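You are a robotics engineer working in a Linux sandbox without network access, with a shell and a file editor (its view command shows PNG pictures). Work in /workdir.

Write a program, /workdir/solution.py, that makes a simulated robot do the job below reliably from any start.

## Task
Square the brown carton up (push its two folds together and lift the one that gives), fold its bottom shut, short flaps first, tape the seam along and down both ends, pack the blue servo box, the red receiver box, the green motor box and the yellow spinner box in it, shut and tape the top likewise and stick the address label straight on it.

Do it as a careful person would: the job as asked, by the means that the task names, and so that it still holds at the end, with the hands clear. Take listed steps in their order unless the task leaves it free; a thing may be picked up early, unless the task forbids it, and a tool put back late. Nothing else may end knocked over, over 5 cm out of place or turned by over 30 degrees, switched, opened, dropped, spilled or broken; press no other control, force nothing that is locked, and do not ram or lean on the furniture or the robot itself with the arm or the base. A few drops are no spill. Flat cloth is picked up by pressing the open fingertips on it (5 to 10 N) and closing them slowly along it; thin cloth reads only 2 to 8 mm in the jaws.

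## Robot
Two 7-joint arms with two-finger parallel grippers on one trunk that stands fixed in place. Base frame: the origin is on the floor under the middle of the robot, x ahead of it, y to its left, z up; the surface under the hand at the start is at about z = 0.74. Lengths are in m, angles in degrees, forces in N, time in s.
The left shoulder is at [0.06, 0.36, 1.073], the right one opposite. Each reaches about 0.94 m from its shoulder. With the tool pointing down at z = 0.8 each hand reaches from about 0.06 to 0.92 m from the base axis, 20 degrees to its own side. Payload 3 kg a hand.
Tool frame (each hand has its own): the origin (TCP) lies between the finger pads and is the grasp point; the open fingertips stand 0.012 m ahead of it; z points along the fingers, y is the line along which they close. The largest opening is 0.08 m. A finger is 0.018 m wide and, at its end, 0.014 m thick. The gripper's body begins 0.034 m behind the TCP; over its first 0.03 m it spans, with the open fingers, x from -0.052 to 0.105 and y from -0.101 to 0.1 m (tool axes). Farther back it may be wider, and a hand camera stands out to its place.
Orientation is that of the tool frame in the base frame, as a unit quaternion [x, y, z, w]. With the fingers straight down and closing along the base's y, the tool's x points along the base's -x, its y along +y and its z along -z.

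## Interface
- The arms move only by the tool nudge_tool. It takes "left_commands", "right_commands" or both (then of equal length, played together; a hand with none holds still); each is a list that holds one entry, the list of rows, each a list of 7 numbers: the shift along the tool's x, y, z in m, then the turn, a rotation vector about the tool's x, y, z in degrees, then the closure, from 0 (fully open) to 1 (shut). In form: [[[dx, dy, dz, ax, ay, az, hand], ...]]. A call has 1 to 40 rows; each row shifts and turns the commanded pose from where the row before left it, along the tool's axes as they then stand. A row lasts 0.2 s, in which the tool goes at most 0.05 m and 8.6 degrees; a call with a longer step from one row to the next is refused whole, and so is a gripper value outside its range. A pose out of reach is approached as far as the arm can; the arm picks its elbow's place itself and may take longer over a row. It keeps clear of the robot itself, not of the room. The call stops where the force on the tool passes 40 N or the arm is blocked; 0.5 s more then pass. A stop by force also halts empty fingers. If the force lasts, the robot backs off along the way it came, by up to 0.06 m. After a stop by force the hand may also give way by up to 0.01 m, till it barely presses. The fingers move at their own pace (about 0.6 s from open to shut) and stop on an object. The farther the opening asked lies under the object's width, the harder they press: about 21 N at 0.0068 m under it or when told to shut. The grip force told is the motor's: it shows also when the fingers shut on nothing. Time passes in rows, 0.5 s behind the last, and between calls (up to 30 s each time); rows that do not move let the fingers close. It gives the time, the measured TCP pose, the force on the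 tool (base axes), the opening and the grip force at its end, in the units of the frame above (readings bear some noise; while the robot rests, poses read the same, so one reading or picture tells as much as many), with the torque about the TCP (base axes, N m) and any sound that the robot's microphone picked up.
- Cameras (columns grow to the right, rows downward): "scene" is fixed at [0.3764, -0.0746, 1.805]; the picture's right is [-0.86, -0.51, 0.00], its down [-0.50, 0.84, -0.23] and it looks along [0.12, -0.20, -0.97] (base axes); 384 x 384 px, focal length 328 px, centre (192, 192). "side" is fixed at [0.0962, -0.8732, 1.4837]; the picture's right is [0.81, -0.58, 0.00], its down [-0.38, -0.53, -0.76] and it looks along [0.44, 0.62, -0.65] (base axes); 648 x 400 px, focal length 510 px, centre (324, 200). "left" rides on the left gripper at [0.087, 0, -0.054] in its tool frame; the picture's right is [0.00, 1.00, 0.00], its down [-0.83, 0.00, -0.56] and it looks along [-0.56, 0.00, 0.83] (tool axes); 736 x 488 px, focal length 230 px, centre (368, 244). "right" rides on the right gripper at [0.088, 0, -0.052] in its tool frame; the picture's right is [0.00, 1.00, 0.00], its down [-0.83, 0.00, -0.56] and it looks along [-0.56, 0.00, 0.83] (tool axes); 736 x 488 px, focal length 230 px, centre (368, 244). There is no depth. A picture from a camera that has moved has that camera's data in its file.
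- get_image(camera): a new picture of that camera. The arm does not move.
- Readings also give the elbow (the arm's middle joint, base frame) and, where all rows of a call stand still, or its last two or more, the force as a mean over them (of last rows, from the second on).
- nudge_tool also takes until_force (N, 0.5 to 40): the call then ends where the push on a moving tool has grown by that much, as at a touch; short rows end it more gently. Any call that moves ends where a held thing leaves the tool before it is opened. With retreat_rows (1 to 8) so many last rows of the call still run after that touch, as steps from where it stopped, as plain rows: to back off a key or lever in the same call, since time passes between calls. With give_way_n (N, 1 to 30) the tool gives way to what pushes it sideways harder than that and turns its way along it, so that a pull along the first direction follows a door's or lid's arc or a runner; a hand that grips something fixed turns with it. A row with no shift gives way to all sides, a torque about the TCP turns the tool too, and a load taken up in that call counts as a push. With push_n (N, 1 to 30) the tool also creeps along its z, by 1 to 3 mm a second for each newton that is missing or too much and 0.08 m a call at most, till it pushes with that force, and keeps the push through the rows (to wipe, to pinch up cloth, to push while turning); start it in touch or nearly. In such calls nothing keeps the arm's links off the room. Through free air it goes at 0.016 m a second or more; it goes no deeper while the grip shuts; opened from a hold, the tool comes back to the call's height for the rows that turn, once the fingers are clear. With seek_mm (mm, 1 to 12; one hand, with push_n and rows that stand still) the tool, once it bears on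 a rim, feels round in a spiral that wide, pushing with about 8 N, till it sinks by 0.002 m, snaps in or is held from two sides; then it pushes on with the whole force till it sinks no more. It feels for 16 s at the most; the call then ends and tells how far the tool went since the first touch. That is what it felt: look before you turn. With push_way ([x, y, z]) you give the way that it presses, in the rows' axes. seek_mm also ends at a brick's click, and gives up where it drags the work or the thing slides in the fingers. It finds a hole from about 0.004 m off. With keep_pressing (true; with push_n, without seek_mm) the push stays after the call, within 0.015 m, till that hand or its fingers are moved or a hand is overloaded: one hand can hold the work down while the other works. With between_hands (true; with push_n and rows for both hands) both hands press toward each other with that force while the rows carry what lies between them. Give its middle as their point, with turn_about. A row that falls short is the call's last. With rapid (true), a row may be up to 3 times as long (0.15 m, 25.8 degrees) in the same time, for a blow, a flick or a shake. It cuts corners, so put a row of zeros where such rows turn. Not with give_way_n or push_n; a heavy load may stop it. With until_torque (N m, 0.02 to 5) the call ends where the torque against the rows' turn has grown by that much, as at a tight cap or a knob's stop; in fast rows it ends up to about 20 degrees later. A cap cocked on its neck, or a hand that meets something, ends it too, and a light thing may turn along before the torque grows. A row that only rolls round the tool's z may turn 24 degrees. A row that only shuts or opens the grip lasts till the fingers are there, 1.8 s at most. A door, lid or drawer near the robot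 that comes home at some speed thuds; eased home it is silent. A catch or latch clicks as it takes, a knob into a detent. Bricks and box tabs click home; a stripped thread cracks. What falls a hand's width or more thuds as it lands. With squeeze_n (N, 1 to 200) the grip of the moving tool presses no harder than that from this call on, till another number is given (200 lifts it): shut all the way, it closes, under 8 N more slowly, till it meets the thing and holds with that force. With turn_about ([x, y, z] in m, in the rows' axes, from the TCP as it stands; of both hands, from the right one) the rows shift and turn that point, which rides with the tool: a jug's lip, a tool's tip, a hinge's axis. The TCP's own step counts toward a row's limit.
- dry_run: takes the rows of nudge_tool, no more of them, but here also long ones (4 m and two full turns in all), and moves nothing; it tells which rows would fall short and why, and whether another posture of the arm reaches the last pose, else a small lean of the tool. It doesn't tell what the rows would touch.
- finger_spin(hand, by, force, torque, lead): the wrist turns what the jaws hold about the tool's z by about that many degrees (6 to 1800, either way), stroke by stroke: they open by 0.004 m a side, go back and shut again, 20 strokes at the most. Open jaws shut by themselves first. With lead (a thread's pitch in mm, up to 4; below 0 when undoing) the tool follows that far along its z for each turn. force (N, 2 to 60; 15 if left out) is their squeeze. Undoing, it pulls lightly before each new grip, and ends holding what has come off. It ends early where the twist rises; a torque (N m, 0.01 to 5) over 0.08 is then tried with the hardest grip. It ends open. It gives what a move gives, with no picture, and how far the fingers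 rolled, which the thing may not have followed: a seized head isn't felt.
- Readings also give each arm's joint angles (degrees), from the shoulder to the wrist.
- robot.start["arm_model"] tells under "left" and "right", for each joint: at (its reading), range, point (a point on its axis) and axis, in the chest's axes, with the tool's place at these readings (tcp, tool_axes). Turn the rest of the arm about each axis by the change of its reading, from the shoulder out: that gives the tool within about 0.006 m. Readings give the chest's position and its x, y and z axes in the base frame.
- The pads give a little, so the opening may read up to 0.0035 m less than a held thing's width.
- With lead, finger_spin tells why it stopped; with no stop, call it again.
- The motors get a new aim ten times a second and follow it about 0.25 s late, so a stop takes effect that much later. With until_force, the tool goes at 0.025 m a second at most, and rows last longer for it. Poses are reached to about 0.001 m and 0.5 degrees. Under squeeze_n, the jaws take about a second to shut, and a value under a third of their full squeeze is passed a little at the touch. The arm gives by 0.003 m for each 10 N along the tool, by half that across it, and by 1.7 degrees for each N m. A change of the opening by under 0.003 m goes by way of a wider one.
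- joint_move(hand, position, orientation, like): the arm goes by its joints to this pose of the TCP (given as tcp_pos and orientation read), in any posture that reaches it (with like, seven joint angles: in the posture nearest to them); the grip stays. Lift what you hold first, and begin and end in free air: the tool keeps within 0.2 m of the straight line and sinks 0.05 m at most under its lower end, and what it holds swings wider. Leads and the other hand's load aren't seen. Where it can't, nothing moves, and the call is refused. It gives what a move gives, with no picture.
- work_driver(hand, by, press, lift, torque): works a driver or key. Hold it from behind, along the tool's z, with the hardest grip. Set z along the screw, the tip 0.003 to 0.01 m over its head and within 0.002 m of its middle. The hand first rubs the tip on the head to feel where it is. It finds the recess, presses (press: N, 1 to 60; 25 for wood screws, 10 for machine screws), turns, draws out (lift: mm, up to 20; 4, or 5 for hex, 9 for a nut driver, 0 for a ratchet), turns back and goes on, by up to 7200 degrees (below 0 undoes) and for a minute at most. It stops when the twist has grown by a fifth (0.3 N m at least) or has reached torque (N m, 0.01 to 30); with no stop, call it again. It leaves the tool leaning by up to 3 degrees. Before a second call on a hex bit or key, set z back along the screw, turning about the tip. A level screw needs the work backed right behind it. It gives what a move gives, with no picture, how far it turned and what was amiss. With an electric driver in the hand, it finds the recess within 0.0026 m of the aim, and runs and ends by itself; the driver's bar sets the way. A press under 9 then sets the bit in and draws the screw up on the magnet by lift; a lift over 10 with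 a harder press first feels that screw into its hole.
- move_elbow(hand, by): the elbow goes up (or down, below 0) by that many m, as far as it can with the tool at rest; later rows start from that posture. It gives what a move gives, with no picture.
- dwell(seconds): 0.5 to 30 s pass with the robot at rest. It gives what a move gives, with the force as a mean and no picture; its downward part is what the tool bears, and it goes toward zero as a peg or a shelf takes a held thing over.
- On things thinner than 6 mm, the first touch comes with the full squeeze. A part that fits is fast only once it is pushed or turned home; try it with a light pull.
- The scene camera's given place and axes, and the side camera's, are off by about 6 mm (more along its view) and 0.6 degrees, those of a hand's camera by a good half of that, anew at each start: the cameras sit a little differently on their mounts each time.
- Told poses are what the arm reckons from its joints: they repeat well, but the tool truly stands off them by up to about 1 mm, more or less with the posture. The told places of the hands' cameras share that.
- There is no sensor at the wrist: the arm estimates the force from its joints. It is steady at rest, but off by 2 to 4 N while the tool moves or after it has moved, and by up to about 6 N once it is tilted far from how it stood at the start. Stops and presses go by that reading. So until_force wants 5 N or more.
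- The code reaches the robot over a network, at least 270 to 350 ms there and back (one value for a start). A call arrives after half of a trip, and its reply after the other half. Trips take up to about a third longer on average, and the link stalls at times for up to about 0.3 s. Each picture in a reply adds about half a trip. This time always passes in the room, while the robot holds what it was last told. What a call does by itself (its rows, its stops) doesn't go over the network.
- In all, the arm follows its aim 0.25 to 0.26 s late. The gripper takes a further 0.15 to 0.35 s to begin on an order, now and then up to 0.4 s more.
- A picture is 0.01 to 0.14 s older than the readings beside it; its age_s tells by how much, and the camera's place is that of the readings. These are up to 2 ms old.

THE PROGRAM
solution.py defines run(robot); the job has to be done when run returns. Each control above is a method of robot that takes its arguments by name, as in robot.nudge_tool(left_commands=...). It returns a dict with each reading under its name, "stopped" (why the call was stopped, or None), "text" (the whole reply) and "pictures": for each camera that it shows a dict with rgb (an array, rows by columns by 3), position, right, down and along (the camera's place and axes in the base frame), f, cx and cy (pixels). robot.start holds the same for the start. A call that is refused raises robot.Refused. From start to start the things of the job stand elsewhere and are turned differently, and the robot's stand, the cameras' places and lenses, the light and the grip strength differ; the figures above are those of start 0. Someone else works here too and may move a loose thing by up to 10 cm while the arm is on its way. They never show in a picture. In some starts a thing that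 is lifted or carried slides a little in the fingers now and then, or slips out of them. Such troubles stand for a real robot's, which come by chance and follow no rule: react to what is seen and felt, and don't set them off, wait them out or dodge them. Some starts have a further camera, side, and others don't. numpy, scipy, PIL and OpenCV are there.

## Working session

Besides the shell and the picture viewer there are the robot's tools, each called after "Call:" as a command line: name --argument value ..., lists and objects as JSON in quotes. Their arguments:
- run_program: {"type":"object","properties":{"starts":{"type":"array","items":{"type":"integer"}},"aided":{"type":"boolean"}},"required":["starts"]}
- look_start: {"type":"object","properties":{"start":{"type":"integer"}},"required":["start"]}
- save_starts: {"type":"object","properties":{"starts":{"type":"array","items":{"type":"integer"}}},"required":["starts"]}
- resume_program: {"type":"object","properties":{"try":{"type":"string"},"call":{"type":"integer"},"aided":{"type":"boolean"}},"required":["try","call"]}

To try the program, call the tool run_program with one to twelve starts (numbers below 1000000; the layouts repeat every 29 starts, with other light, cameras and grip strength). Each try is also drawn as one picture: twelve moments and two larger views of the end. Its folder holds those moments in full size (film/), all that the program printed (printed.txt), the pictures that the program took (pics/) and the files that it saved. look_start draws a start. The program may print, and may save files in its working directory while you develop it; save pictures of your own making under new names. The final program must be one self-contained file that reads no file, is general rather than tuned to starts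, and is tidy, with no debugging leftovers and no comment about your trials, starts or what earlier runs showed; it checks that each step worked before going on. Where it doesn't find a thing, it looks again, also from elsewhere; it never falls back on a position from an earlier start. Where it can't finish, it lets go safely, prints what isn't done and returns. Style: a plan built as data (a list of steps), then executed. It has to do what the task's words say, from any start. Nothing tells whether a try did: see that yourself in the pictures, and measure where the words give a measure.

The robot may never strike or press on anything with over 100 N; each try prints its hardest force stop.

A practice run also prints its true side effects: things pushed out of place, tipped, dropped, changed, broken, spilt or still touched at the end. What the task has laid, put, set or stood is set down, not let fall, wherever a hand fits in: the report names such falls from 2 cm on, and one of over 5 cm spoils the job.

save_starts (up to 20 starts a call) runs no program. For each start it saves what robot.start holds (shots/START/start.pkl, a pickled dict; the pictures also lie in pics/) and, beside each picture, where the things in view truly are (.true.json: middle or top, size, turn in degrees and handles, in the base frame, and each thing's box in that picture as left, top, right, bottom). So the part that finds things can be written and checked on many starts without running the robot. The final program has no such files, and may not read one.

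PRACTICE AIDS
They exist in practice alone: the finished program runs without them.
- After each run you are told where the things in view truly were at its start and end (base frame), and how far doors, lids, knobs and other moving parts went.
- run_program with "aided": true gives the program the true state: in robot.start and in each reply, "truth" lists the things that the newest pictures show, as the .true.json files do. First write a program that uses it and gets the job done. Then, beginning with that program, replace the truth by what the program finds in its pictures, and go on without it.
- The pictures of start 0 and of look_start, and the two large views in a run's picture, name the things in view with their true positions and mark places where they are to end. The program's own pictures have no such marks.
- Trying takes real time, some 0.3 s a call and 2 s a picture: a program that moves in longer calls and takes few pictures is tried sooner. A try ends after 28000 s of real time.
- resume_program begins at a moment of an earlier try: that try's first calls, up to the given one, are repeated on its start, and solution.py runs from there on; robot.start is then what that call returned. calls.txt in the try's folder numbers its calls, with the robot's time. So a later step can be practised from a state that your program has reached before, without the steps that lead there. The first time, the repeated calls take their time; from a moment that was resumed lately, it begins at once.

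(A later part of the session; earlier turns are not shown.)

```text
truly, at the end (base frame, m): brown carton middle [0.553, -0.237, 0.793], turned 2.0 degrees; blue servo box middle [0.553, -0.281, 0.759], turned -88.0 degrees; brown carton inside top [0.555, -0.313, 0.748], turned 2.0 degrees; red receiver box middle [0.553, -0.344, 0.757], turned 91.0 degrees; green motor box middle [0.556, -0.341, 0.789], turned -179.0 degrees; yellow spinner box middle [0.554, -0.281, 0.791], turned 83.0 degrees; address label middle [0.557, -0.278, 0.845], turned 91.0 degrees; brown carton back top flap middle [0.553, -0.352, 0.843], turned to 90.0 degrees (shut 90.0, open 0.0); brown carton back wall middle [0.554, -0.39, 0.792], turned to 88.5 degrees (shut 90.0, open 0.0); brown carton left top flap middle [0.485, -0.317, 0.839], turned to 90.7 degrees (shut 90.0, open 0.0); yellow polishing cloth middle [0.483, 0.151, 0.763], its own corners [[0.562, 0.175, 0.743], [0.542, 0.101, 0.75], [0.501, 0.096, 0.741], [0.457, 0.234, 0.742]], 22% lying open; brown carton left wall middle [0.447, -0.317, 0.792], turned to 91.5 degrees (shut 90.0, open 0.0); red tape gun middle [0.703, -0.701, 0.769], turned -2.0 degrees; brown carton right top flap middle [0.622, -0.31, 0.839], turned to 89.9 degrees (shut 90.0, open 0.0); brown carton front top flap middle [0.554, -0.275, 0.843], turned to 90.2 degrees (shut 90.0, open 0.0)
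truly, parts that move: brown carton back bottom flap turns from 90 (shut) to 0 (open) degrees: 0 at the start, 0 to 90.3 on the way, 89.9 at the end; brown carton front bottom flap turns from 90 (shut) to 0 (open) degrees: 0 at the start, 0 to 90.3 on the way, 90 at the end; brown carton left bottom flap turns from 90 (shut) to 0 (open) degrees: 0 at the start, 0 to 149.7 on the way, 89.7 at the end; brown carton right bottom flap turns from 90 (shut) to 0 (open) degrees: -0 at the start, -0 to 151.9 on the way, 89.7 at the end; brown carton back wall turns from 90 (shut) to 0 (open) degrees: 178 at the start, 45 to 178 on the way, 88.5 at the end; brown carton left wall turns from 90 (shut) to 0 (open) degrees: 2 at the start, 2 to 135 on the way, 91.5 at the end; brown carton right wall turns from 90 (shut) to 0 (open) degrees: 2 at the start, 2 to 135 on the way, 91.5 at the end; brown carton right top flap turns from 90 (shut) to 0 (open) degrees: -0 at the start, -24.1 to 148.6 on the way, 89.9 at the end
While trying to make room: left hand out of reach, approached as far as the arm can: row 1 (row 1: joint 7 at its end (1 is at the shoulder); short by 0.014 m and 0.0 degrees)
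The carton is packed, taped and labelled.

start 159: the program ran to its end; ended at 1160 s after 463 calls; force stops 0; side effects: none; picture: runs/095_start159/film.png
truly, at the start (base frame, m): brown carton middle [0.563, -0.267, 0.742], turned -77.0 degrees; blue servo box middle [0.438, -0.101, 0.754], turned -88.0 degrees; brown carton inside top [0.519, -0.277, 0.818], turned -77.0 degrees; red receiver box middle [0.419, -0.017, 0.752], turned 176.0 degrees; green motor box middle [0.551, -0.091, 0.76], turned 64.0 degrees; yellow spinner box middle [0.581, -0.01, 0.758], turned 1.0 degrees; address label middle [0.752, -0.133, 0.815], turned -92.0 degrees; grey sock middle [0.561, 0.13, 0.769], its own corners (two of the hem, then the upper outer ends) [[0.535, 0.095, 0.745], [0.59, 0.147, 0.749], [0.548, 0.166, 0.75], [0.593, 0.171, 0.75]], the middle of its top edge [0.559, 0.091, 0.775], 21% lying open; yellow polishing cloth middle [0.383, 0.151, 0.763], its own corners [[0.462, 0.175, 0.743], [0.442, 0.101, 0.75], [0.401, 0.096, 0.741], [0.357, 0.234, 0.742]], 22% lying open; grey sock middle [0.705, 0.126, 0.771], its own corners (two of the hem, then the upper outer ends) [[0.659, 0.146, 0.743], [0.695, 0.106, 0.754], [0.713, 0.134, 0.741], [0.73, 0.181, 0.742]], the middle of its top edge [0.713, 0.139, 0.83], 22% lying open; brown carton back bottom flap middle [0.51, -0.433, 0.751], turned to 0.0 degrees (shut 90.0, open 0.0); brown carton right bottom flap middle [0.521, -0.462, 0.744], turned to -0.0 degrees (shut 90.0, open 0.0); red terry cloth middle [0.627, 0.304, 0.76], its own corners [[0.617, 0.329, 0.743], [0.731, 0.328, 0.743], [0.74, 0.3, 0.743], [0.544, 0.37, 0.743]], 26% lying open; brown carton front bottom flap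 middle [0.476, -0.287, 0.742], turned to 0.0 degrees (shut 90.0, open 0.0); brown carton back wall middle [0.597, -0.413, 0.751], turned to 178.0 degrees (shut 90.0, open 0.0); brown carton left bottom flap middle [0.473, -0.257, 0.748], turned to 0.0 degrees (shut 90.0, open 0.0)
truly, at the end (base frame, m): brown carton middle [0.544, -0.229, 0.792], turned 3.0 degrees; blue servo box middle [0.543, -0.268, 0.758], turned -176.0 degrees; brown carton inside top [0.549, -0.306, 0.748], turned 3.0 degrees; red receiver box middle [0.547, -0.34, 0.755], turned -177.0 degrees; green motor box middle [0.546, -0.337, 0.787], turned 90.0 degrees; yellow spinner box middle [0.541, -0.274, 0.789], turned -177.0 degrees; address label middle [0.545, -0.271, 0.845], turned 93.0 degrees; red tape gun middle [0.554, -0.711, 0.769], turned -1.0 degrees; brown carton back top flap middle [0.544, -0.344, 0.843], turned to 90.0 degrees (shut 90.0, open 0.0); yellow polishing cloth middle [0.383, 0.151, 0.763], its own corners [[0.462, 0.175, 0.743], [0.442, 0.101, 0.75], [0.401, 0.096, 0.741], [0.357, 0.234, 0.742]], 22% lying open; brown carton back wall middle [0.547, -0.383, 0.792], turned to 87.6 degrees (shut 90.0, open 0.0); brown carton left top flap middle [0.477, -0.311, 0.839], turned to 90.0 degrees (shut 90.0, open 0.0); brown carton left wall middle [0.439, -0.312, 0.792], turned to 92.4 degrees (shut 90.0, open 0.0); red terry cloth middle [0.627, 0.304, 0.76], its own corners [[0.617, 0.329, 0.743], [0.731, 0.328, 0.743], [0.74, 0.3, 0.743], [0.544, 0.37, 0.743]], 26% lying open; brown carton right top flap middle [0.614, -0.3, 0.839], turned to 90.0 degrees (shut 90.0, open 0.0); brown carton front top flap middle [0.546, -0.267, 0.843], turned to 90.3 degrees (shut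 90.0, open 0.0)
truly, parts that move: brown carton back bottom flap turns from 90 (shut) to 0 (open) degrees: 0 at the start, 0 to 90.3 on the way, 90 at the end; brown carton right bottom flap turns from 90 (shut) to 0 (open) degrees: -0 at the start, -0 to 149.7 on the way, 89.7 at the end; brown carton front bottom flap turns from 90 (shut) to 0 (open) degrees: 0 at the start, 0 to 90.3 on the way, 90 at the end; brown carton back wall turns from 90 (shut) to 0 (open) degrees: 178 at the start, 45 to 178 on the way, 87.6 at the end; brown carton left bottom flap turns from 90 (shut) to 0 (open) degrees: 0 at the start, 0 to 149.1 on the way, 89.7 at the end; brown carton back top flap turns from 90 (shut) to 0 (open) degrees: 0 at the start, -120 to 90.3 on the way, 90 at the end; brown carton left wall turns from 90 (shut) to 0 (open) degrees: 2 at the start, 2 to 135 on the way, 92.4 at the end; brown carton right wall turns from 90 (shut) to 0 (open) degrees: 2 at the start, 2 to 135 on the way, 92.4 at the end
While trying to pack the yellow spinner box: the yellow box isn't where it was
The carton is packed, taped and labelled.

start 158: the program ran to its end; ended at 1446 s after 574 calls; force stops 1, the hardest at 40 N; side effects: none; picture: runs/095_start158/film.png
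truly, at the start (base frame, m): brown carton middle [0.542, -0.271, 0.742], turned -77.0 degrees; blue servo box middle [0.468, -0.104, 0.754], turned 26.0 degrees; brown carton inside top [0.499, -0.281, 0.818], turned -77.0 degrees; red receiver box middle [0.43, -0.005, 0.752], turned 84.0 degrees; green motor box middle [0.549, -0.094, 0.76], turned 3.0 degrees; yellow spinner box middle [0.688, 0.023, 0.758], turned -78.0 degrees; address label middle [0.699, -0.089, 0.815], turned -120.0 degrees; brown carton back bottom flap middle [0.491, -0.438, 0.751], turned to 0.0 degrees (shut 90.0, open 0.0); grey sock middle [0.561, 0.13, 0.769], its own corners (two of the hem, then the upper outer ends) [[0.535, 0.095, 0.745], [0.59, 0.147, 0.749], [0.548, 0.166, 0.75], [0.593, 0.171, 0.75]], the middle of its top edge [0.559, 0.091, 0.775], 21% lying open; brown carton back wall middle [0.577, -0.417, 0.751], turned to 178.0 degrees (shut 90.0, open 0.0); brown carton front bottom flap middle [0.456, -0.292, 0.742], turned to 0.0 degrees (shut 90.0, open 0.0); brown carton left bottom flap middle [0.453, -0.262, 0.748], turned to 0.0 degrees (shut 90.0, open 0.0); brown carton right bottom flap middle [0.501, -0.466, 0.744], turned to -0.0 degrees (shut 90.0, open 0.0); yellow polishing cloth middle [0.383, 0.151, 0.763], its own corners [[0.462, 0.175, 0.743], [0.442, 0.101, 0.75], [0.401, 0.096, 0.741], [0.357, 0.234, 0.742]], 22% lying open; brown carton left wall middle [0.535, -0.242, 0.748], turned to 2.0 degrees (shut 90.0, open 0.0); brown carton back top flap middle [0.663, -0.396, 0.751], turned to 0.0 degrees (shut 90.0, open 0.0)
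truly, at the end (base frame, m): brown carton middle [0.535, -0.226, 0.792], turned 2.0 degrees; blue servo box middle [0.533, -0.271, 0.759], turned -88.0 degrees; brown carton inside top [0.538, -0.303, 0.748], turned 2.0 degrees; red receiver box middle [0.535, -0.339, 0.755], turned 2.0 degrees; green motor box middle [0.537, -0.338, 0.787], turned 93.0 degrees; yellow spinner box middle [0.534, -0.267, 0.791], turned 93.0 degrees; address label middle [0.54, -0.266, 0.845], turned 92.0 degrees; red tape gun middle [0.603, -0.645, 0.769], turned 23.0 degrees; brown carton back top flap middle [0.534, -0.342, 0.843], turned to 90.0 degrees (shut 90.0, open 0.0); yellow polishing cloth middle [0.383, 0.151, 0.763], its own corners [[0.462, 0.175, 0.743], [0.442, 0.101, 0.75], [0.401, 0.096, 0.741], [0.357, 0.234, 0.742]], 22% lying open; brown carton back wall middle [0.535, -0.38, 0.792], turned to 87.7 degrees (shut 90.0, open 0.0); brown carton left top flap middle [0.467, -0.307, 0.839], turned to 89.9 degrees (shut 90.0, open 0.0); brown carton left wall middle [0.428, -0.307, 0.792], turned to 92.3 degrees (shut 90.0, open 0.0); red terry cloth middle [0.627, 0.304, 0.76], its own corners [[0.617, 0.329, 0.743], [0.731, 0.328, 0.743], [0.74, 0.3, 0.743], [0.544, 0.37, 0.743]], 26% lying open; brown carton right top flap middle [0.604, -0.299, 0.839], turned to 89.9 degrees (shut 90.0, open 0.0); brown carton front top flap middle [0.537, -0.264, 0.843], turned to 90.2 degrees (shut 90.0, open 0.0)
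truly, parts that move: brown carton back bottom flap turns from 90 (shut) to 0 (open) degrees: 0 at the start, 0 to 90.3 on the way, 90 at the end; brown carton back wall turns from 90 (shut) to 0 (open) degrees: 178 at the start, 45 to 178 on the way, 87.7 at the end; brown carton front bottom flap turns from 90 (shut) to 0 (open) degrees: 0 at the start, 0 to 90.3 on the way, 90 at the end; brown carton left bottom flap turns from 90 (shut) to 0 (open) degrees: 0 at the start, 0 to 152 on the way, 89.7 at the end; brown carton right bottom flap turns from 90 (shut) to 0 (open) degrees: -0 at the start, -0 to 151.4 on the way, 89.7 at the end; brown carton left wall turns from 90 (shut) to 0 (open) degrees: 2 at the start, 2 to 135 on the way, 92.3 at the end; brown carton back top flap turns from 90 (shut) to 0 (open) degrees: 0 at the start, -122.2 to 90.3 on the way, 90 at the end; brown carton right wall turns from 90 (shut) to 0 (open) degrees: 2 at the start, 2 to 135 on the way, 92.3 at the end
While trying to push its folds together and lift the one that gives: stopped in row 7 (left hand): the force on the tool passed its limit at 40 N (the readings are from after the stop); the commanded pose is now the measured one
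While trying to pack the red receiver box: the red box isn't where it was
While trying to tape the top: the tape doesn't cover the seam and both ends
The carton is packed, taped and labelled.

start 173: the program ran to its end; ended at 1095 s after 420 calls; force stops 0; side effects: none; picture: runs/095_start173/film.png
truly, at the start (base frame, m): brown carton middle [0.638, -0.269, 0.742], turned -90.0 degrees; blue servo box middle [0.767, -0.002, 0.754], turned 7.0 degrees; brown carton inside top [0.594, -0.269, 0.818], turned -90.0 degrees; red receiver box middle [0.514, -0.059, 0.752], turned -3.0 degrees; green motor box middle [0.666, -0.013, 0.76], turned 85.0 degrees; yellow spinner box middle [0.746, -0.085, 0.758], turned 54.0 degrees; address label middle [0.843, -0.144, 0.815], turned -90.0 degrees; brown carton back bottom flap middle [0.549, -0.419, 0.751], turned to 0.0 degrees (shut 90.0, open 0.0); brown carton front bottom flap middle [0.549, -0.269, 0.742], turned to 0.0 degrees (shut 90.0, open 0.0); brown carton right bottom flap middle [0.553, -0.449, 0.744], turned to -0.0 degrees (shut 90.0, open 0.0); brown carton left bottom flap middle [0.553, -0.239, 0.748], turned to 0.0 degrees (shut 90.0, open 0.0); brown carton back wall middle [0.638, -0.419, 0.751], turned to 178.0 degrees (shut 90.0, open 0.0); yellow polishing cloth middle [0.483, 0.151, 0.763], its own corners [[0.562, 0.175, 0.743], [0.542, 0.101, 0.75], [0.501, 0.096, 0.741], [0.457, 0.234, 0.742]], 22% lying open; brown carton right wall middle [0.638, -0.449, 0.744], turned to 2.0 degrees (shut 90.0, open 0.0); brown carton left wall middle [0.638, -0.239, 0.748], turned to 2.0 degrees (shut 90.0, open 0.0); brown carton back top flap middle [0.727, -0.419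, 0.751], turned to 0.0 degrees (shut 90.0, open 0.0)
truly, at the end (base frame, m): brown carton middle [0.551, -0.239, 0.793], turned 5.0 degrees; blue servo box middle [0.551, -0.283, 0.758], turned 6.0 degrees; brown carton inside top [0.558, -0.315, 0.748], turned 5.0 degrees; red receiver box middle [0.558, -0.351, 0.755], turned 5.0 degrees; green motor box middle [0.557, -0.348, 0.787], turned 95.0 degrees; yellow spinner box middle [0.552, -0.284, 0.79], turned -175.0 degrees; address label middle [0.556, -0.28, 0.845], turned 95.0 degrees; brown carton back top flap middle [0.556, -0.354, 0.843], turned to 90.0 degrees (shut 90.0, open 0.0); brown carton left top flap middle [0.487, -0.323, 0.839], turned to 89.9 degrees (shut 90.0, open 0.0); brown carton back wall middle [0.559, -0.392, 0.792], turned to 88.0 degrees (shut 90.0, open 0.0); yellow polishing cloth middle [0.483, 0.151, 0.763], its own corners [[0.562, 0.175, 0.743], [0.542, 0.101, 0.75], [0.501, 0.096, 0.741], [0.457, 0.234, 0.742]], 22% lying open; red tape gun middle [0.682, -0.661, 0.769], turned 9.0 degrees; brown carton left wall middle [0.449, -0.325, 0.792], turned to 92.0 degrees (shut 90.0, open 0.0); brown carton front top flap middle [0.555, -0.277, 0.843], turned to 90.2 degrees (shut 90.0, open 0.0); brown carton right top flap middle [0.623, -0.308, 0.839], turned to 89.9 degrees (shut 90.0, open 0.0)
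truly, parts that move: brown carton back bottom flap turns from 90 (shut) to 0 (open) degrees: 0 at the start, 0 to 90.3 on the way, 89.9 at the end; brown carton front bottom flap turns from 90 (shut) to 0 (open) degrees: 0 at the start, 0 to 90.3 on the way, 89.9 at the end; brown carton right bottom flap turns from 90 (shut) to 0 (open) degrees: -0 at the start, -0 to 150.4 on the way, 89.7 at the end; brown carton left bottom flap turns from 90 (shut) to 0 (open) degrees: 0 at the start, 0 to 150.8 on the way, 89.7 at the end; brown carton back wall turns from 90 (shut) to 0 (open) degrees: 178 at the start, 45 to 178 on the way, 88 at the end; brown carton right wall turns from 90 (shut) to 0 (open) degrees: 2 at the start, 2 to 135 on the way, 92 at the end; brown carton left wall turns from 90 (shut) to 0 (open) degrees: 2 at the start, 2 to 135 on the way, 92 at the end; brown carton back top flap turns from 90 (shut) to 0 (open) degrees: 0 at the start, -120 to 90.3 on the way, 90 at the end
The carton is packed, taped and labelled.

start 161: the program ran to its end; ended at 975 s after 357 calls; force stops 1, the hardest at 40 N; side effects: none; picture: runs/095_start161/film.png
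truly, at the start (base frame, m): blue servo box middle [0.594, -0.107, 0.754], turned -112.0 degrees; brown carton inside top [0.623, -0.277, 0.818], turned -92.0 degrees; red receiver box middle [0.701, -0.016, 0.752], turned -179.0 degrees; green motor box middle [0.604, 0.002, 0.76], turned -54.0 degrees; yellow spinner box middle [0.504, -0.127, 0.758], turned 19.0 degrees; address label middle [0.8, -0.074, 0.815], turned -87.0 degrees; brown carton back bottom flap middle [0.574, -0.426, 0.751], turned to 0.0 degrees (shut 90.0, open 0.0); brown carton front bottom flap middle [0.579, -0.276, 0.742], turned to 0.0 degrees (shut 90.0, open 0.0); brown carton left bottom flap middle [0.584, -0.246, 0.748], turned to 0.0 degrees (shut 90.0, open 0.0); brown carton right bottom flap middle [0.577, -0.456, 0.744], turned to -0.0 degrees (shut 90.0, open 0.0); brown carton back wall middle [0.663, -0.428, 0.751], turned to 178.0 degrees (shut 90.0, open 0.0); brown carton left wall middle [0.669, -0.248, 0.748], turned to 2.0 degrees (shut 90.0, open 0.0); brown carton back top flap middle [0.752, -0.431, 0.751], turned to 0.0 degrees (shut 90.0, open 0.0); brown carton left top flap middle [0.754, -0.251, 0.748], turned to 0.0 degrees (shut 90.0, open 0.0); brown carton front top flap middle [0.757, -0.281, 0.742], turned to 0.0 degrees (shut 90.0, open 0.0); red terry cloth middle [0.727, 0.304, 0.76], its own corners [[0.717, 0.329, 0.743], [0.831, 0.328, 0.743], [0.84, 0.3, 0.743], [0.644, 0.37, 0.743]], 26% lying open
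truly, at the end (base frame, m): brown carton middle [0.541, -0.238, 0.866], turned -176.0 degrees; blue servo box middle [0.498, -0.045, 0.754], turned 180.0 degrees; brown carton inside top [0.547, -0.314, 0.911], turned -176.0 degrees; red receiver box middle [0.701, -0.016, 0.752], turned -179.0 degrees; green motor box middle [0.604, 0.002, 0.76], turned -54.0 degrees; yellow spinner box middle [0.557, -0.713, 0.758], turned 0.0 degrees; address label middle [0.799, -0.074, 0.815], turned -88.0 degrees; brown carton back bottom flap middle [0.556, -0.36, 0.94], turned to 53.2 degrees (shut 90.0, open 0.0); brown carton back wall middle [0.558, -0.39, 0.866], turned to 88.2 degrees (shut 90.0, open 0.0); brown carton right bottom flap middle [0.481, -0.318, 0.914], turned to 89.0 degrees (shut 90.0, open 0.0); brown carton right wall middle [0.443, -0.322, 0.866], turned to 91.8 degrees (shut 90.0, open 0.0); brown carton front bottom flap middle [0.544, -0.268, 0.94], turned to 53.3 degrees (shut 90.0, open 0.0); brown carton left bottom flap middle [0.618, -0.31, 0.914], turned to 88.6 degrees (shut 90.0, open 0.0); brown carton back top flap middle [0.558, -0.39, 0.778], turned to 0.6 degrees (shut 90.0, open 0.0); yellow polishing cloth middle [0.483, 0.151, 0.763], its own corners [[0.562, 0.175, 0.743], [0.542, 0.101, 0.75], [0.501, 0.096, 0.741], [0.457, 0.234, 0.742]], 22% lying open; brown carton right top flap middle [0.443, -0.322, 0.782], turned to -0.0 degrees (shut 90.0, open 0.0)
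truly, parts that move: brown carton back bottom flap turns from 90 (shut) to 0 (open) degrees: 0 at the start, 0 to 90.3 on the way, 53.2 at the end; brown carton front bottom flap turns from 90 (shut) to 0 (open) degrees: 0 at the start, 0 to 90.3 on the way, 53.3 at the end; brown carton left bottom flap turns from 90 (shut) to 0 (open) degrees: 0 at the start, 0 to 149.5 on the way, 88.6 at the end; brown carton right bottom flap turns from 90 (shut) to 0 (open) degrees: -0 at the start, -0 to 150.7 on the way, 89 at the end; brown carton back wall turns from 90 (shut) to 0 (open) degrees: 178 at the start, 45 to 178 on the way, 88.2 at the end; brown carton left wall turns from 90 (shut) to 0 (open) degrees: 2 at the start, 2 to 135 on the way, 91.8 at the end; brown carton back top flap turns from 90 (shut) to 0 (open) degrees: 0 at the start, 0 to 1.3 on the way, 0.6 at the end; brown carton left top flap turns from 90 (shut) to 0 (open) degrees: 0 at the start, 0 to 0.9 on the way, 0.9 at the end
While trying to tape the bottom: stopped in row 9 (right hand): the held thing left the tool; the commanded pose is now the measured one
While trying to tape the bottom: stopped in row 4 (right hand): the force on the tool passed its limit at 40 N (the readings are from after the stop); the commanded pose is now the measured one
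While trying to tape the bottom: the hand met something at the tape gun
While trying to tape the bottom: the hand met something at the tape gun
While trying to tape the bottom: the hand met something at the tape gun
While trying to tape the bottom: the hand met something at the tape gun
While trying to tape the bottom: the hand met something at the tape gun
Not done: tape the bottom; have the tape gun back in its place; turn the carton over; spread the top's long flaps; spread the top's short flaps; pack the blue servo box; pack the red receiver box; pack the green motor box; pack the yellow spinner box; fold the top's short flaps; fold the top's long flaps; tape the top; take the label; stick the label on; press it on; leave the tape gun in its place; clear the hands

start 150: the program ran to its end; ended at 1099 s after 420 calls; force stops 0; side effects: none; picture: runs/095_start150/film.png
truly, at the start (base frame, m): brown carton middle [0.648, -0.225, 0.742], turned -104.0 degrees; blue servo box middle [0.595, -0.014, 0.754], turned 16.0 degrees; brown carton inside top [0.605, -0.214, 0.818], turned -104.0 degrees; red receiver box middle [0.506, -0.01, 0.752], turned -116.0 degrees; green motor box middle [0.744, -0.047, 0.76], turned -10.0 degrees; yellow spinner box middle [0.812, -0.286, 0.758], turned -15.0 degrees; address label middle [0.885, -0.134, 0.815], turned -70.0 degrees; brown carton back bottom flap middle [0.526, -0.349, 0.751], turned to 0.0 degrees (shut 90.0, open 0.0); brown carton right bottom flap middle [0.522, -0.379, 0.744], turned to -0.0 degrees (shut 90.0, open 0.0); brown carton back wall middle [0.612, -0.37, 0.751], turned to 178.0 degrees (shut 90.0, open 0.0); yellow polishing cloth middle [0.483, 0.151,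 0.763], its own corners [[0.562, 0.175, 0.743], [0.542, 0.101, 0.75], [0.501, 0.096, 0.741], [0.457, 0.234, 0.742]], 22% lying open; brown carton back top flap middle [0.698, -0.392, 0.751], turned to 0.0 degrees (shut 90.0, open 0.0); brown carton front bottom flap middle [0.562, -0.203, 0.742], turned to 0.0 degrees (shut 90.0, open 0.0); brown carton left bottom flap middle [0.573, -0.175, 0.748], turned to 0.0 degrees (shut 90.0, open 0.0); grey sock middle [0.661, 0.13, 0.769], its own corners (two of the hem, then the upper outer ends) [[0.635, 0.095, 0.745], [0.69, 0.147, 0.749], [0.648, 0.166, 0.75], [0.693, 0.171, 0.75]], the middle of its top edge [0.659, 0.091, 0.775], 21% lying open; brown carton left wall middle [0.656, -0.196, 0.748], turned to 2.0 degrees (shut 90.0, open 0.0)
truly, at the end (base frame, m): brown carton middle [0.551, -0.224, 0.792], turned 3.0 degrees; blue servo box middle [0.55, -0.267, 0.758], turned -177.0 degrees; brown carton inside top [0.555, -0.301, 0.748], turned 3.0 degrees; red receiver box middle [0.554, -0.336, 0.759], turned -87.0 degrees; green motor box middle [0.553, -0.333, 0.791], turned -87.0 degrees; yellow spinner box middle [0.548, -0.268, 0.79], turned -87.0 degrees; address label middle [0.554, -0.264, 0.845], turned 93.0 degrees; brown carton back top flap middle [0.551, -0.34, 0.843], turned to 90.0 degrees (shut 90.0, open 0.0); brown carton back wall middle [0.553, -0.378, 0.792], turned to 87.7 degrees (shut 90.0, open 0.0); red tape gun middle [0.659, -0.624, 0.769], turned -4.0 degrees; brown carton left top flap middle [0.484, -0.306, 0.839], turned to 90.0 degrees (shut 90.0, open 0.0); yellow polishing cloth middle [0.483, 0.151, 0.763], its own corners [[0.562, 0.175, 0.743], [0.542, 0.101, 0.75],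 [0.501, 0.096, 0.741], [0.457, 0.234, 0.742]], 22% lying open; brown carton left wall middle [0.445, -0.307, 0.792], turned to 92.3 degrees (shut 90.0, open 0.0); brown carton right top flap middle [0.621, -0.296, 0.839], turned to 90.0 degrees (shut 90.0, open 0.0)
truly, parts that move: brown carton back bottom flap turns from 90 (shut) to 0 (open) degrees: 0 at the start, 0 to 90.3 on the way, 90 at the end; brown carton right bottom flap turns from 90 (shut) to 0 (open) degrees: -0 at the start, -0 to 153.2 on the way, 89.7 at the end; brown carton back wall turns from 90 (shut) to 0 (open) degrees: 178 at the start, 45 to 178 on the way, 87.7 at the end; brown carton back top flap turns from 90 (shut) to 0 (open) degrees: 0 at the start, -120.2 to 90.3 on the way, 90 at the end; brown carton front bottom flap turns from 90 (shut) to 0 (open) degrees: 0 at the start, 0 to 90.3 on the way, 90 at the end; brown carton left bottom flap turns from 90 (shut) to 0 (open) degrees: 0 at the start, 0 to 150.5 on the way, 89.7 at the end; brown carton left wall turns from 90 (shut) to 0 (open) degrees: 2 at the start, 2 to 135 on the way, 92.3 at the end; brown carton right wall turns from 90 (shut) to 0 (open) degrees: 2 at the start, 2 to 135 on the way, 92.3 at the end
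The carton is packed, taped and labelled.
```

```bash
cd /workdir; wc -l src/*.py; for s in 167 168 170 161 156 158; do echo == $s; grep -E "TROUBLE|TAPE|BAD" runs/095_start$s/log.txt | cut -c1-200; done
```

```text
   355 src/p1_base.py
   335 src/p2_vision.py
   152 src/p3_poses.py
   320 src/p4_bench.py
   140 src/p5_eyes.py
   805 src/p6_job.py
    30 src/p7_run.py
  2137 total
== 167
   SEE 523,-300 y2.4 a84,84,83,83 sk3 q0.52 err -2.8,1.4 y-2.6 true 90,90,90,90 BAD
   TAPE [1. 1. 1.]
   TROUBLE Trouble("the yellow box isn't where it was")
   TROUBLE Trouble('stopped in row 2 (right hand): the force on the tool passed its limit at 40 N (the readings are from after the stop); the commanded pose is n
   TROUBLE Trouble('the hand met something at the yellow box')
   TROUBLE OutOfReach('left hand out of reach, approached as far as the arm can: row 3 (row 3: joint 2, 4 at its end (1 is at the shoulder); short by 0.015 m and
   TROUBLE OutOfReach('left hand out of reach, approached as far as the arm can: row 1 (row 1: joint 2, 4 at its end (1 is at the shoulder); short by 0.029 m and
   TROUBLE OutOfReach('left hand out of reach, approached as far as the arm can: row 1 (row 1: joint 4 at its end (1 is at the shoulder); short by 0.019 m and 0.
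   TROUBLE OutOfReach('left hand out of reach, approached as far as the arm can: row 1 (row 1: joint 4 at its end (1 is at the shoulder); short by 0.012 m and 0.
   TROUBLE OutOfReach('left hand out of reach, approached as far as the arm can: row 1 (row 1: joint 4 at its end (1 is at the shoulder); short by 0.031 m and 0.
== 168
   TAPE [1. 1. 1.]
   TROUBLE Trouble("the green box isn't where it was")
   TROUBLE Trouble("the green box isn't where it was")
   TROUBLE Trouble("the green box isn't found")
   TROUBLE Trouble("the green box isn't where it was")
   TROUBLE Trouble("the green box isn't found")
   TROUBLE Trouble("the green box isn't found")
   TROUBLE Trouble("the green box isn't found")
== 170
   TROUBLE OutOfReach('left hand out of reach, approached as far as the arm can: row 1 (row 1: joint 7 at its end (1 is at the shoulder); short by 0.014 m and 0.
   TAPE [1. 1. 1.]
   SEE 550,-315 y1.6 a-35,-10,-67,-70 sk-2 q0.75 err -3.6,0.2 y-0.4 true -38,-9,-67,-70 BAD
   TAPE [1. 1. 1.]
== 161
   TROUBLE Trouble('stopped in row 9 (right hand): the held thing left the tool; the commanded pose is now the measured one')
   TROUBLE Trouble('stopped in row 4 (right hand): the force on the tool passed its limit at 40 N (the readings are from after the stop); the commanded pose is n
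   TROUBLE Trouble('the hand met something at the tape gun')
   TROUBLE Trouble('the hand met something at the tape gun')
   TROUBLE Trouble('the hand met something at the tape gun')
   TROUBLE Trouble('the hand met something at the tape gun')
   TROUBLE Trouble('the hand met something at the tape gun')
== 156
   TROUBLE Trouble('stopped in row 14 (right hand): the held thing left the tool; the commanded pose is now the measured one')
   TROUBLE Trouble('stopped in row 8 (right hand): the held thing left the tool; the commanded pose is now the measured one')
   SEE 550,-312 y0.9 a34,89,82,60 sk2 q0.56 err -0.1,0.2 y-3.1 true 89,90,53,53 BAD
   TROUBLE Trouble('the carton seems to have moved')
   SEE 560,-309 y6.7 a89,87,89,89 sk3 q0.58 err -3.8,1.7 y-0.3 true 90,90,90,90 BAD
   TAPE [1. 1. 1.]
   TAPE [1. 0. 1.]
   TROUBLE Trouble("the tape doesn't cover the seam and both ends")
   TAPE [1. 0. 1.]
   TAPE [1. 1. 1.]
== 158
   TROUBLE Trouble('stopped in row 7 (left hand): the force on the tool passed its limit at 40 N (the readings are from after the stop); the commanded pose is no
   TAPE [1. 1. 1.]
   TROUBLE Trouble("the red box isn't where it was")
   TAPE [1. 0. 1.]
   TROUBLE Trouble("the tape doesn't cover the seam and both ends")
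   TAPE [1. 0. 1.]
   TAPE [1. 1. 1.]
```

```bash
cd /workdir; cat src/p1_base.py
```

```text
"""Square a flat carton up, tape its bottom, pack it, tape its top and label it.

The hands' cameras find each thing by fitting its outline. Every motion is laid out in the
frame of the thing that it works on; the places of work are chosen for reach and clearance.
PLAN, at the end, lists the steps. Each step looks, acts and checks, and is tried again if
its check fails.
"""
import contextlib
import itertools
import math
from collections import namedtuple

import cv2
import numpy as np
from scipy.optimize import least_squares
from scipy.spatial import cKDTree
from scipy.spatial.transform import Rotation

X, Y, Z = np.eye(3)
HANDS = ("left", "right")
SHOULDER = {"left": np.array([0.06, 0.36, 1.073]), "right": np.array([0.06, -0.36, 1.073])}
SHORTEST, LONGEST = 0.212, 0.69
TABLE = 0.74

# The carton: half length and width to the walls' middles, heights over its middle, and the skew that its flaps allow.
LENGTH, WIDTH, HEIGHT, CARD, FLAP = 0.1067, 0.0767, 0.0505, 0.002, 0.075
SHORT_HINGE, PLAY = 0.047, 2.4
ON_FLAPS, ON_BOTTOM = TABLE + HEIGHT + FLAP + 0.0005, TABLE + HEIGHT + 0.0015
FLOOR = TABLE + 0.007
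TUBE = HEIGHT + FLAP

BOXES = {
    "blue": (0.045, 0.060, 0.028),
    "red": (0.042, 0.065, 0.024),
    "green": (0.048, 0.055, 0.040),
    "yellow": (0.040, 0.055, 0.036),
}

# The label and its feeder, about the label's middle, x pointing into the feeder.
LABEL, LABEL_Z = (0.114, 0.076), TABLE + 0.075
FEEDER = ((-0.026, -0.059, TABLE), (0.082, 0.059, TABLE + 0.072))

# The tape gun about its roller, x pointing away from the handle and y toward the roll.
GUN_ROLL, ROLL = np.array([-0.105, 0.06, 0]), 0.0535
GUN_HANDLE = ((-0.2935, 0.0233, -0.016), (-0.1655, 0.0432, 0.015))
GUN_GRASP, GRASP_OFFSET, GUN_OPENING = np.array([-0.178, 0.033, 0]), 0.008, 0.056
# How it lies, as (roll, pitch, height of the roller): on its proper side, on the other one, or on its back.
GUN_LIES = (0, 0, TABLE + 0.029), (-184, -3, TABLE + 0.027), (-90, -21.5, TABLE + 0.148)


class Trouble(Exception):
    """A motion or a check failed."""


class OutOfReach(Trouble):
    """An arm fell short of a pose."""


def require(condition, complaint):
    if not condition:
        raise Trouble(complaint)


# ---------------------------------------------------------------- geometry
# A pose is (position, rotation matrix). A site is (x, y, yaw in degrees) on the table.

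def vec(*values):
    return np.array(values, float)


def unit(v):
    return np.asarray(v, float) / np.linalg.norm(v)


def sin(degrees):
    return math.sin(math.radians(degrees))


def cos(degrees):
    return math.cos(math.radians(degrees))


def wrap(degrees, period=360):
    return (degrees + period / 2) % period - period / 2


def spin(rotation_vector):
    return cv2.Rodrigues(np.array(rotation_vector, float))[0]


def turn(axis, degrees):
    return spin(unit(axis) * math.radians(degrees))


def between(first, second):
    """The rotation vector from one orientation to another, in the first one's axes."""
    return Rotation.from_matrix(first.T @ second).as_rotvec()


def frame(z, x):
    z = unit(z)
    x = unit(x - z * np.dot(x, z))
    return np.column_stack([x, np.cross(z, x), z])


DOWN = frame(-Z, -X)


def lean(toward, degrees, camera_side):
    """Fingers down, but pointing so many degrees toward a level direction."""
    return turn(np.cross(toward, Z), degrees) @ frame(-Z, camera_side)


def at(site, points):
    """Points of a site's frame in the base frame."""
    return np.asarray(points) @ turn(Z, site[2]).T + vec(site[0], site[1], 0)


def placed(site, poses):
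    return [(at(site, p), turn(Z, site[2]) @ R) for p, R in poses]


def beside(site, x, y, yaw=0.0):
    return vec(*at(site, (x, y, 0))[:2], site[2] + yaw)


def gap(site, other):
    return np.linalg.norm(np.subtract(site, other) * (1, 1, 0.002))


def agree(pose, other, distance, degrees):
    return math.dist(pose[0], other[0]) < distance and np.linalg.norm(between(pose[1], other[1])) < math.radians(degrees)


def moved(pose, shift):
    return pose[0] + shift, pose[1]


def backed(pose, distance):
    return moved(pose, -distance * pose[1][:, 2])


def allow_for(slide, pose):
    """The pose that brings a held thing to the same place after it has slid in the fingers."""
    x, z, degrees = slide
    R = pose[1] @ turn(Y, -degrees)
    return pose[0] - R @ vec(x, 0, z), R


def ramp(start, end, pace):
    """Even steps from start to end, both included."""
    return np.linspace(start, end, max(1, math.ceil(abs(end - start) / pace)) + 1)


def swing_twist(hand, pose):
    """An orientation as a tilt and a turn about the vertical, on the side that the wrist can take."""
    p, R = pose
    axis = np.cross(-Z, R[:, 2])
    swing = axis * math.atan2(np.linalg.norm(axis), -R[2, 2]) / max(np.linalg.norm(axis), 1e-9)
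    level = spin(-swing) @ R @ DOWN.T
    middle = wrist_middle(hand, pose)
    return swing, middle + wrap(math.degrees(math.atan2(level[1, 0], level[0, 0])) - middle)


def wrist_turn(hand, pose):
    return abs(swing_twist(hand, pose)[1] - wrist_middle(hand, pose))


def wrist_middle(hand, pose):
    x, y, _ = pose[0] - 0.21 * pose[1][:, 2] - SHOULDER[hand]
    return math.degrees(math.atan2(y, x)) + 45


def blend(hand, first, last, count=10):
    (swing0, twist0), (swing1, twist1) = swing_twist(hand, first), swing_twist(hand, last)
    return [(first[0] + (last[0] - first[0]) * k,
             spin(swing0 + (swing1 - swing0) * k) @ turn(Z, twist0 + (twist1 - twist0) * k) @ DOWN)
            for k in np.linspace(0, 1, count + 1)]


def stretch(hand, p, R):
    """How far the forearm's end is from the shoulder at these poses."""
    along = R[..., 2]
    wrist = p - 0.2104 * along - SHOULDER[hand]
    return np.hypot(np.sum(wrist * along, axis=-1), np.linalg.norm(np.cross(wrist, along), axis=-1) - 0.088)


def strain(hand, p, R):
    """By how much poses lie beyond the arm's easy reach, or too near its shoulder."""
    length = stretch(hand, p, R)
    return np.maximum(length - LONGEST, SHORTEST - length)


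def within_reach(hand, pose, slack=0.0):
    """The pose, drawn toward the shoulder as far as the arm needs."""
    back = unit((SHOULDER[hand] - pose[0] + 0.21 * pose[1][:, 2]) * (1, 1, 0))
    while slack < strain(hand, *pose) > strain(hand, *moved(pose, back * 0.005)):
        pose = moved(pose, back * 0.005)
    return pose


# ---------------------------------------------------------------- clearance

def block(low, high):
    return np.array(list(itertools.product(*zip(low, high))), float)


def lattice(low, high, pitch=0.022):
    return np.array(list(itertools.product(*(ramp(a, b, pitch) for a, b in zip(low, high)))))


def ring(radius, z, count=12):
    return np.array([(radius * cos(a), radius * sin(a), z) for a in np.arange(count) * 360 / count])


HAND_BODY = np.vstack([
    lattice((-0.017, -0.104, -0.1), (0.017, 0.104, -0.035), 0.035),
    lattice((-0.032, -0.06, -0.1), (0.032, 0.06, -0.035), 0.04),
    lattice((-0.055, -0.016, -0.083), (-0.032, 0.016, -0.047), 0.04),
    [(x, y, z) for x, z in ((0.098, -0.048), (0.113, -0.071), (0.09, -0.086), (0.07, -0.06)) for y in (-0.014, 0.014)],
    ring(0.045, -0.11), ring(0.07, -0.15), ring(0.055, -0.2), ring(0.055, -0.26),
])


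def hand_points(pose, opening=0.0):
    fingers = [(x, side * (opening / 2 + out), z) for x in (-0.009, 0.009) for side in (-1, 1)
               for out, z in ((0, 0.012), (0.015, 0.012), (0.02, -0.012), (0.026, -0.034))]
    return np.vstack([HAND_BODY, fingers]) @ pose[1].T + pose[0]


def under_wrist(hand, pose):
    """Points along the underside of the wrist, which juts out toward the shoulder."""
    joint, along = backed(pose, 0.2104)[0], pose[1][:, 2]
    toward = unit(np.cross(np.cross(along, SHOULDER[hand] - joint), along))
    return joint + np.outer((0.04, 0.088, 0.14), toward) - Z * 0.06


class Solid:
    """A block that things keep clear of."""

    def __init__(self, corners):
        edges = corners[[4, 2, 1]] - corners[0]
        self.middle, self.half = corners.mean(axis=0), np.linalg.norm(edges, axis=1) / 2
        self.axes = edges.T / (2 * self.half)

    def distance(self, points):
        over = np.abs((points - self.middle) @ self.axes) - self.half
        return np.linalg.norm(np.maximum(over, 0), axis=-1) + np.minimum(over.max(axis=-1), 0)


def clearance(points, solids):
    """The least distance of a cloud of points, or of each in a stack of clouds, from the solids."""
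    return np.min([solid.distance(points).min(axis=-1) for solid in solids], axis=0)


# ---------------------------------------------------------------- the arms

class Arms:
    """Moves the hands through poses given in the base frame."""

    def __init__(self, robot):
        self.robot, self.reading = robot, robot.start
        self.opening = {hand: robot.start[hand + "_width"] for hand in HANDS}
        self.aim = {hand: self.pose(hand) for hand in HANDS}

    def pose(self, hand):
        return vec(*self.reading[hand + "_tcp_pos"]), Rotation.from_quat(self.reading[hand + "_orientation"]).as_matrix()

    def force(self, hand):
        return vec(*self.reading[hand + "_contact_force"])

    def width(self, hand):
        return self.reading[hand + "_width"]

    def heard(self, sound):
        return any(line.startswith("heard") and sound in line for line in self.reading["text"].split("\n"))

    def wait(self, seconds):
        self.reading = self.robot.dwell(seconds=seconds)

    def move(self, left=None, right=None, pace=0.04, degrees=8.0, **options):
        """Go through the poses, both hands in step. Tells whether a touch ended the move."""
        ways = {hand: [self.aim[hand], *way] for hand, way in zip(HANDS, (left, right)) if way}
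        rows = {hand: [] for hand in ways}
        for legs in zip(*(zip(way, way[1:]) for way in ways.values())):
            turns = [between(a[1], b[1]) for a, b in legs]
            count = math.ceil(max(1, *(np.linalg.norm(b[0] - a[0]) / pace - 1e-6 for a, b in legs),
                                  *(math.degrees(np.linalg.norm(t)) / degrees - 1e-6 for t in turns)))
            for hand, (a, b), t in zip(ways, legs, turns):
                rows[hand] += [(a[0] + (b[0] - a[0]) * k, a[1] @ spin(t * k)) for k in np.arange(1, count + 1) / count]
        total = len(next(iter(rows.values())))
        size = math.ceil(total / math.ceil(total / 40))
        return any(self.play({hand: rows[hand][i:i + size] for hand in rows}, options) for i in range(0, total, size))

    def play(self, rows, options):
        commands = {}
        for hand, poses in rows.items():
            closure = float(np.clip(1 - self.opening[hand] / 0.08, 0, 1))
            commands[hand + "_commands"] = [[
                [*map(float, a[1].T @ (b[0] - a[0])), *map(float, np.degrees(between(a[1], b[1]))), closure]
                for a, b in zip([self.aim[hand], *poses], poses)]]
        self.reading = self.robot.nudge_tool(**commands, **options)
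        stop = self.reading["stopped"] or next((s for s in self.reading["text"].split("\n") if "out of reach" in s), None)
        if stop is None:
            self.aim.update({hand: poses[-1] for hand, poses in rows.items()})
            return False
        self.aim.update({hand: self.pose(hand) for hand in (HANDS if self.reading["stopped"] else rows)})
        if self.reading["stopped"]:
            require("until_force" in options, stop)
        elif not all(agree(self.aim[hand], poses[-1], 0.01, 5) for hand, poses in rows.items()):
            raise OutOfReach(stop)
        return bool(self.reading["stopped"])

    def pair(self, site, pairs, **options):
        """Move both hands through (left, right) poses of a site's frame."""
        return self.move(*(placed(site, way) for way in zip(*pairs)), **options)

    def go(self, hand, *poses, **options):
        return self.move(**{hand: poses}, **options)

    def shift(self, hand, *shifts, **options):
        return self.go(hand, *(moved(self.aim[hand], s) for s in shifts), **options)

    def grip(self, hand, opening):
        self.opening[hand] = opening
        self.go(hand, self.aim[hand])
        return self.width(hand)

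    def travel(self, ceiling, left=None, right=None, tries=3, **options):
        """Rise till the whole hand is over the ceiling, cross over, and sink to the pose."""
        ways = {}
        for hand, goal in zip(HANDS, (left, right)):
            if goal is not None:
                way = [moved(pose, Z * max(0.0, ceiling - hand_points(pose)[:, 2].min())) for pose in blend(hand, self.aim[hand], goal)]
                slacks = [0.012] + [0.0] * (len(way) - 2) + [0.012]
                ways[hand] = [within_reach(hand, pose, slack) for pose, slack in zip(way, slacks)] + [goal]
        try:
            self.move(**ways, **{"pace": 0.048, "degrees": 8.4, **options})
        except OutOfReach:
            if tries == 1:
                raise
            self.travel(ceiling, left, right, tries - 1, **options)

    def take_posture(self, hand, pose, joints):
        """In free air: go to the pose in the posture nearest to these joint angles."""
        self.reading = self.robot.joint_move(hand=hand, position=pose[0].tolist(), like=list(joints),
                                             orientation=Rotation.from_matrix(pose[1]).as_quat().tolist())
        self.aim[hand] = self.pose(hand) if self.reading["stopped"] else pose
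        require(not self.reading["stopped"], self.reading["stopped"])

    def settle(self):
        """With empty hands at rest: draw the sum of all the rows toward the measured poses."""
        for hand in HANDS:
            (p, R), (measured, axes) = self.aim[hand], self.pose(hand)
            self.aim[hand] = (p + measured) / 2, R @ spin(between(R, axes) / 2)
```

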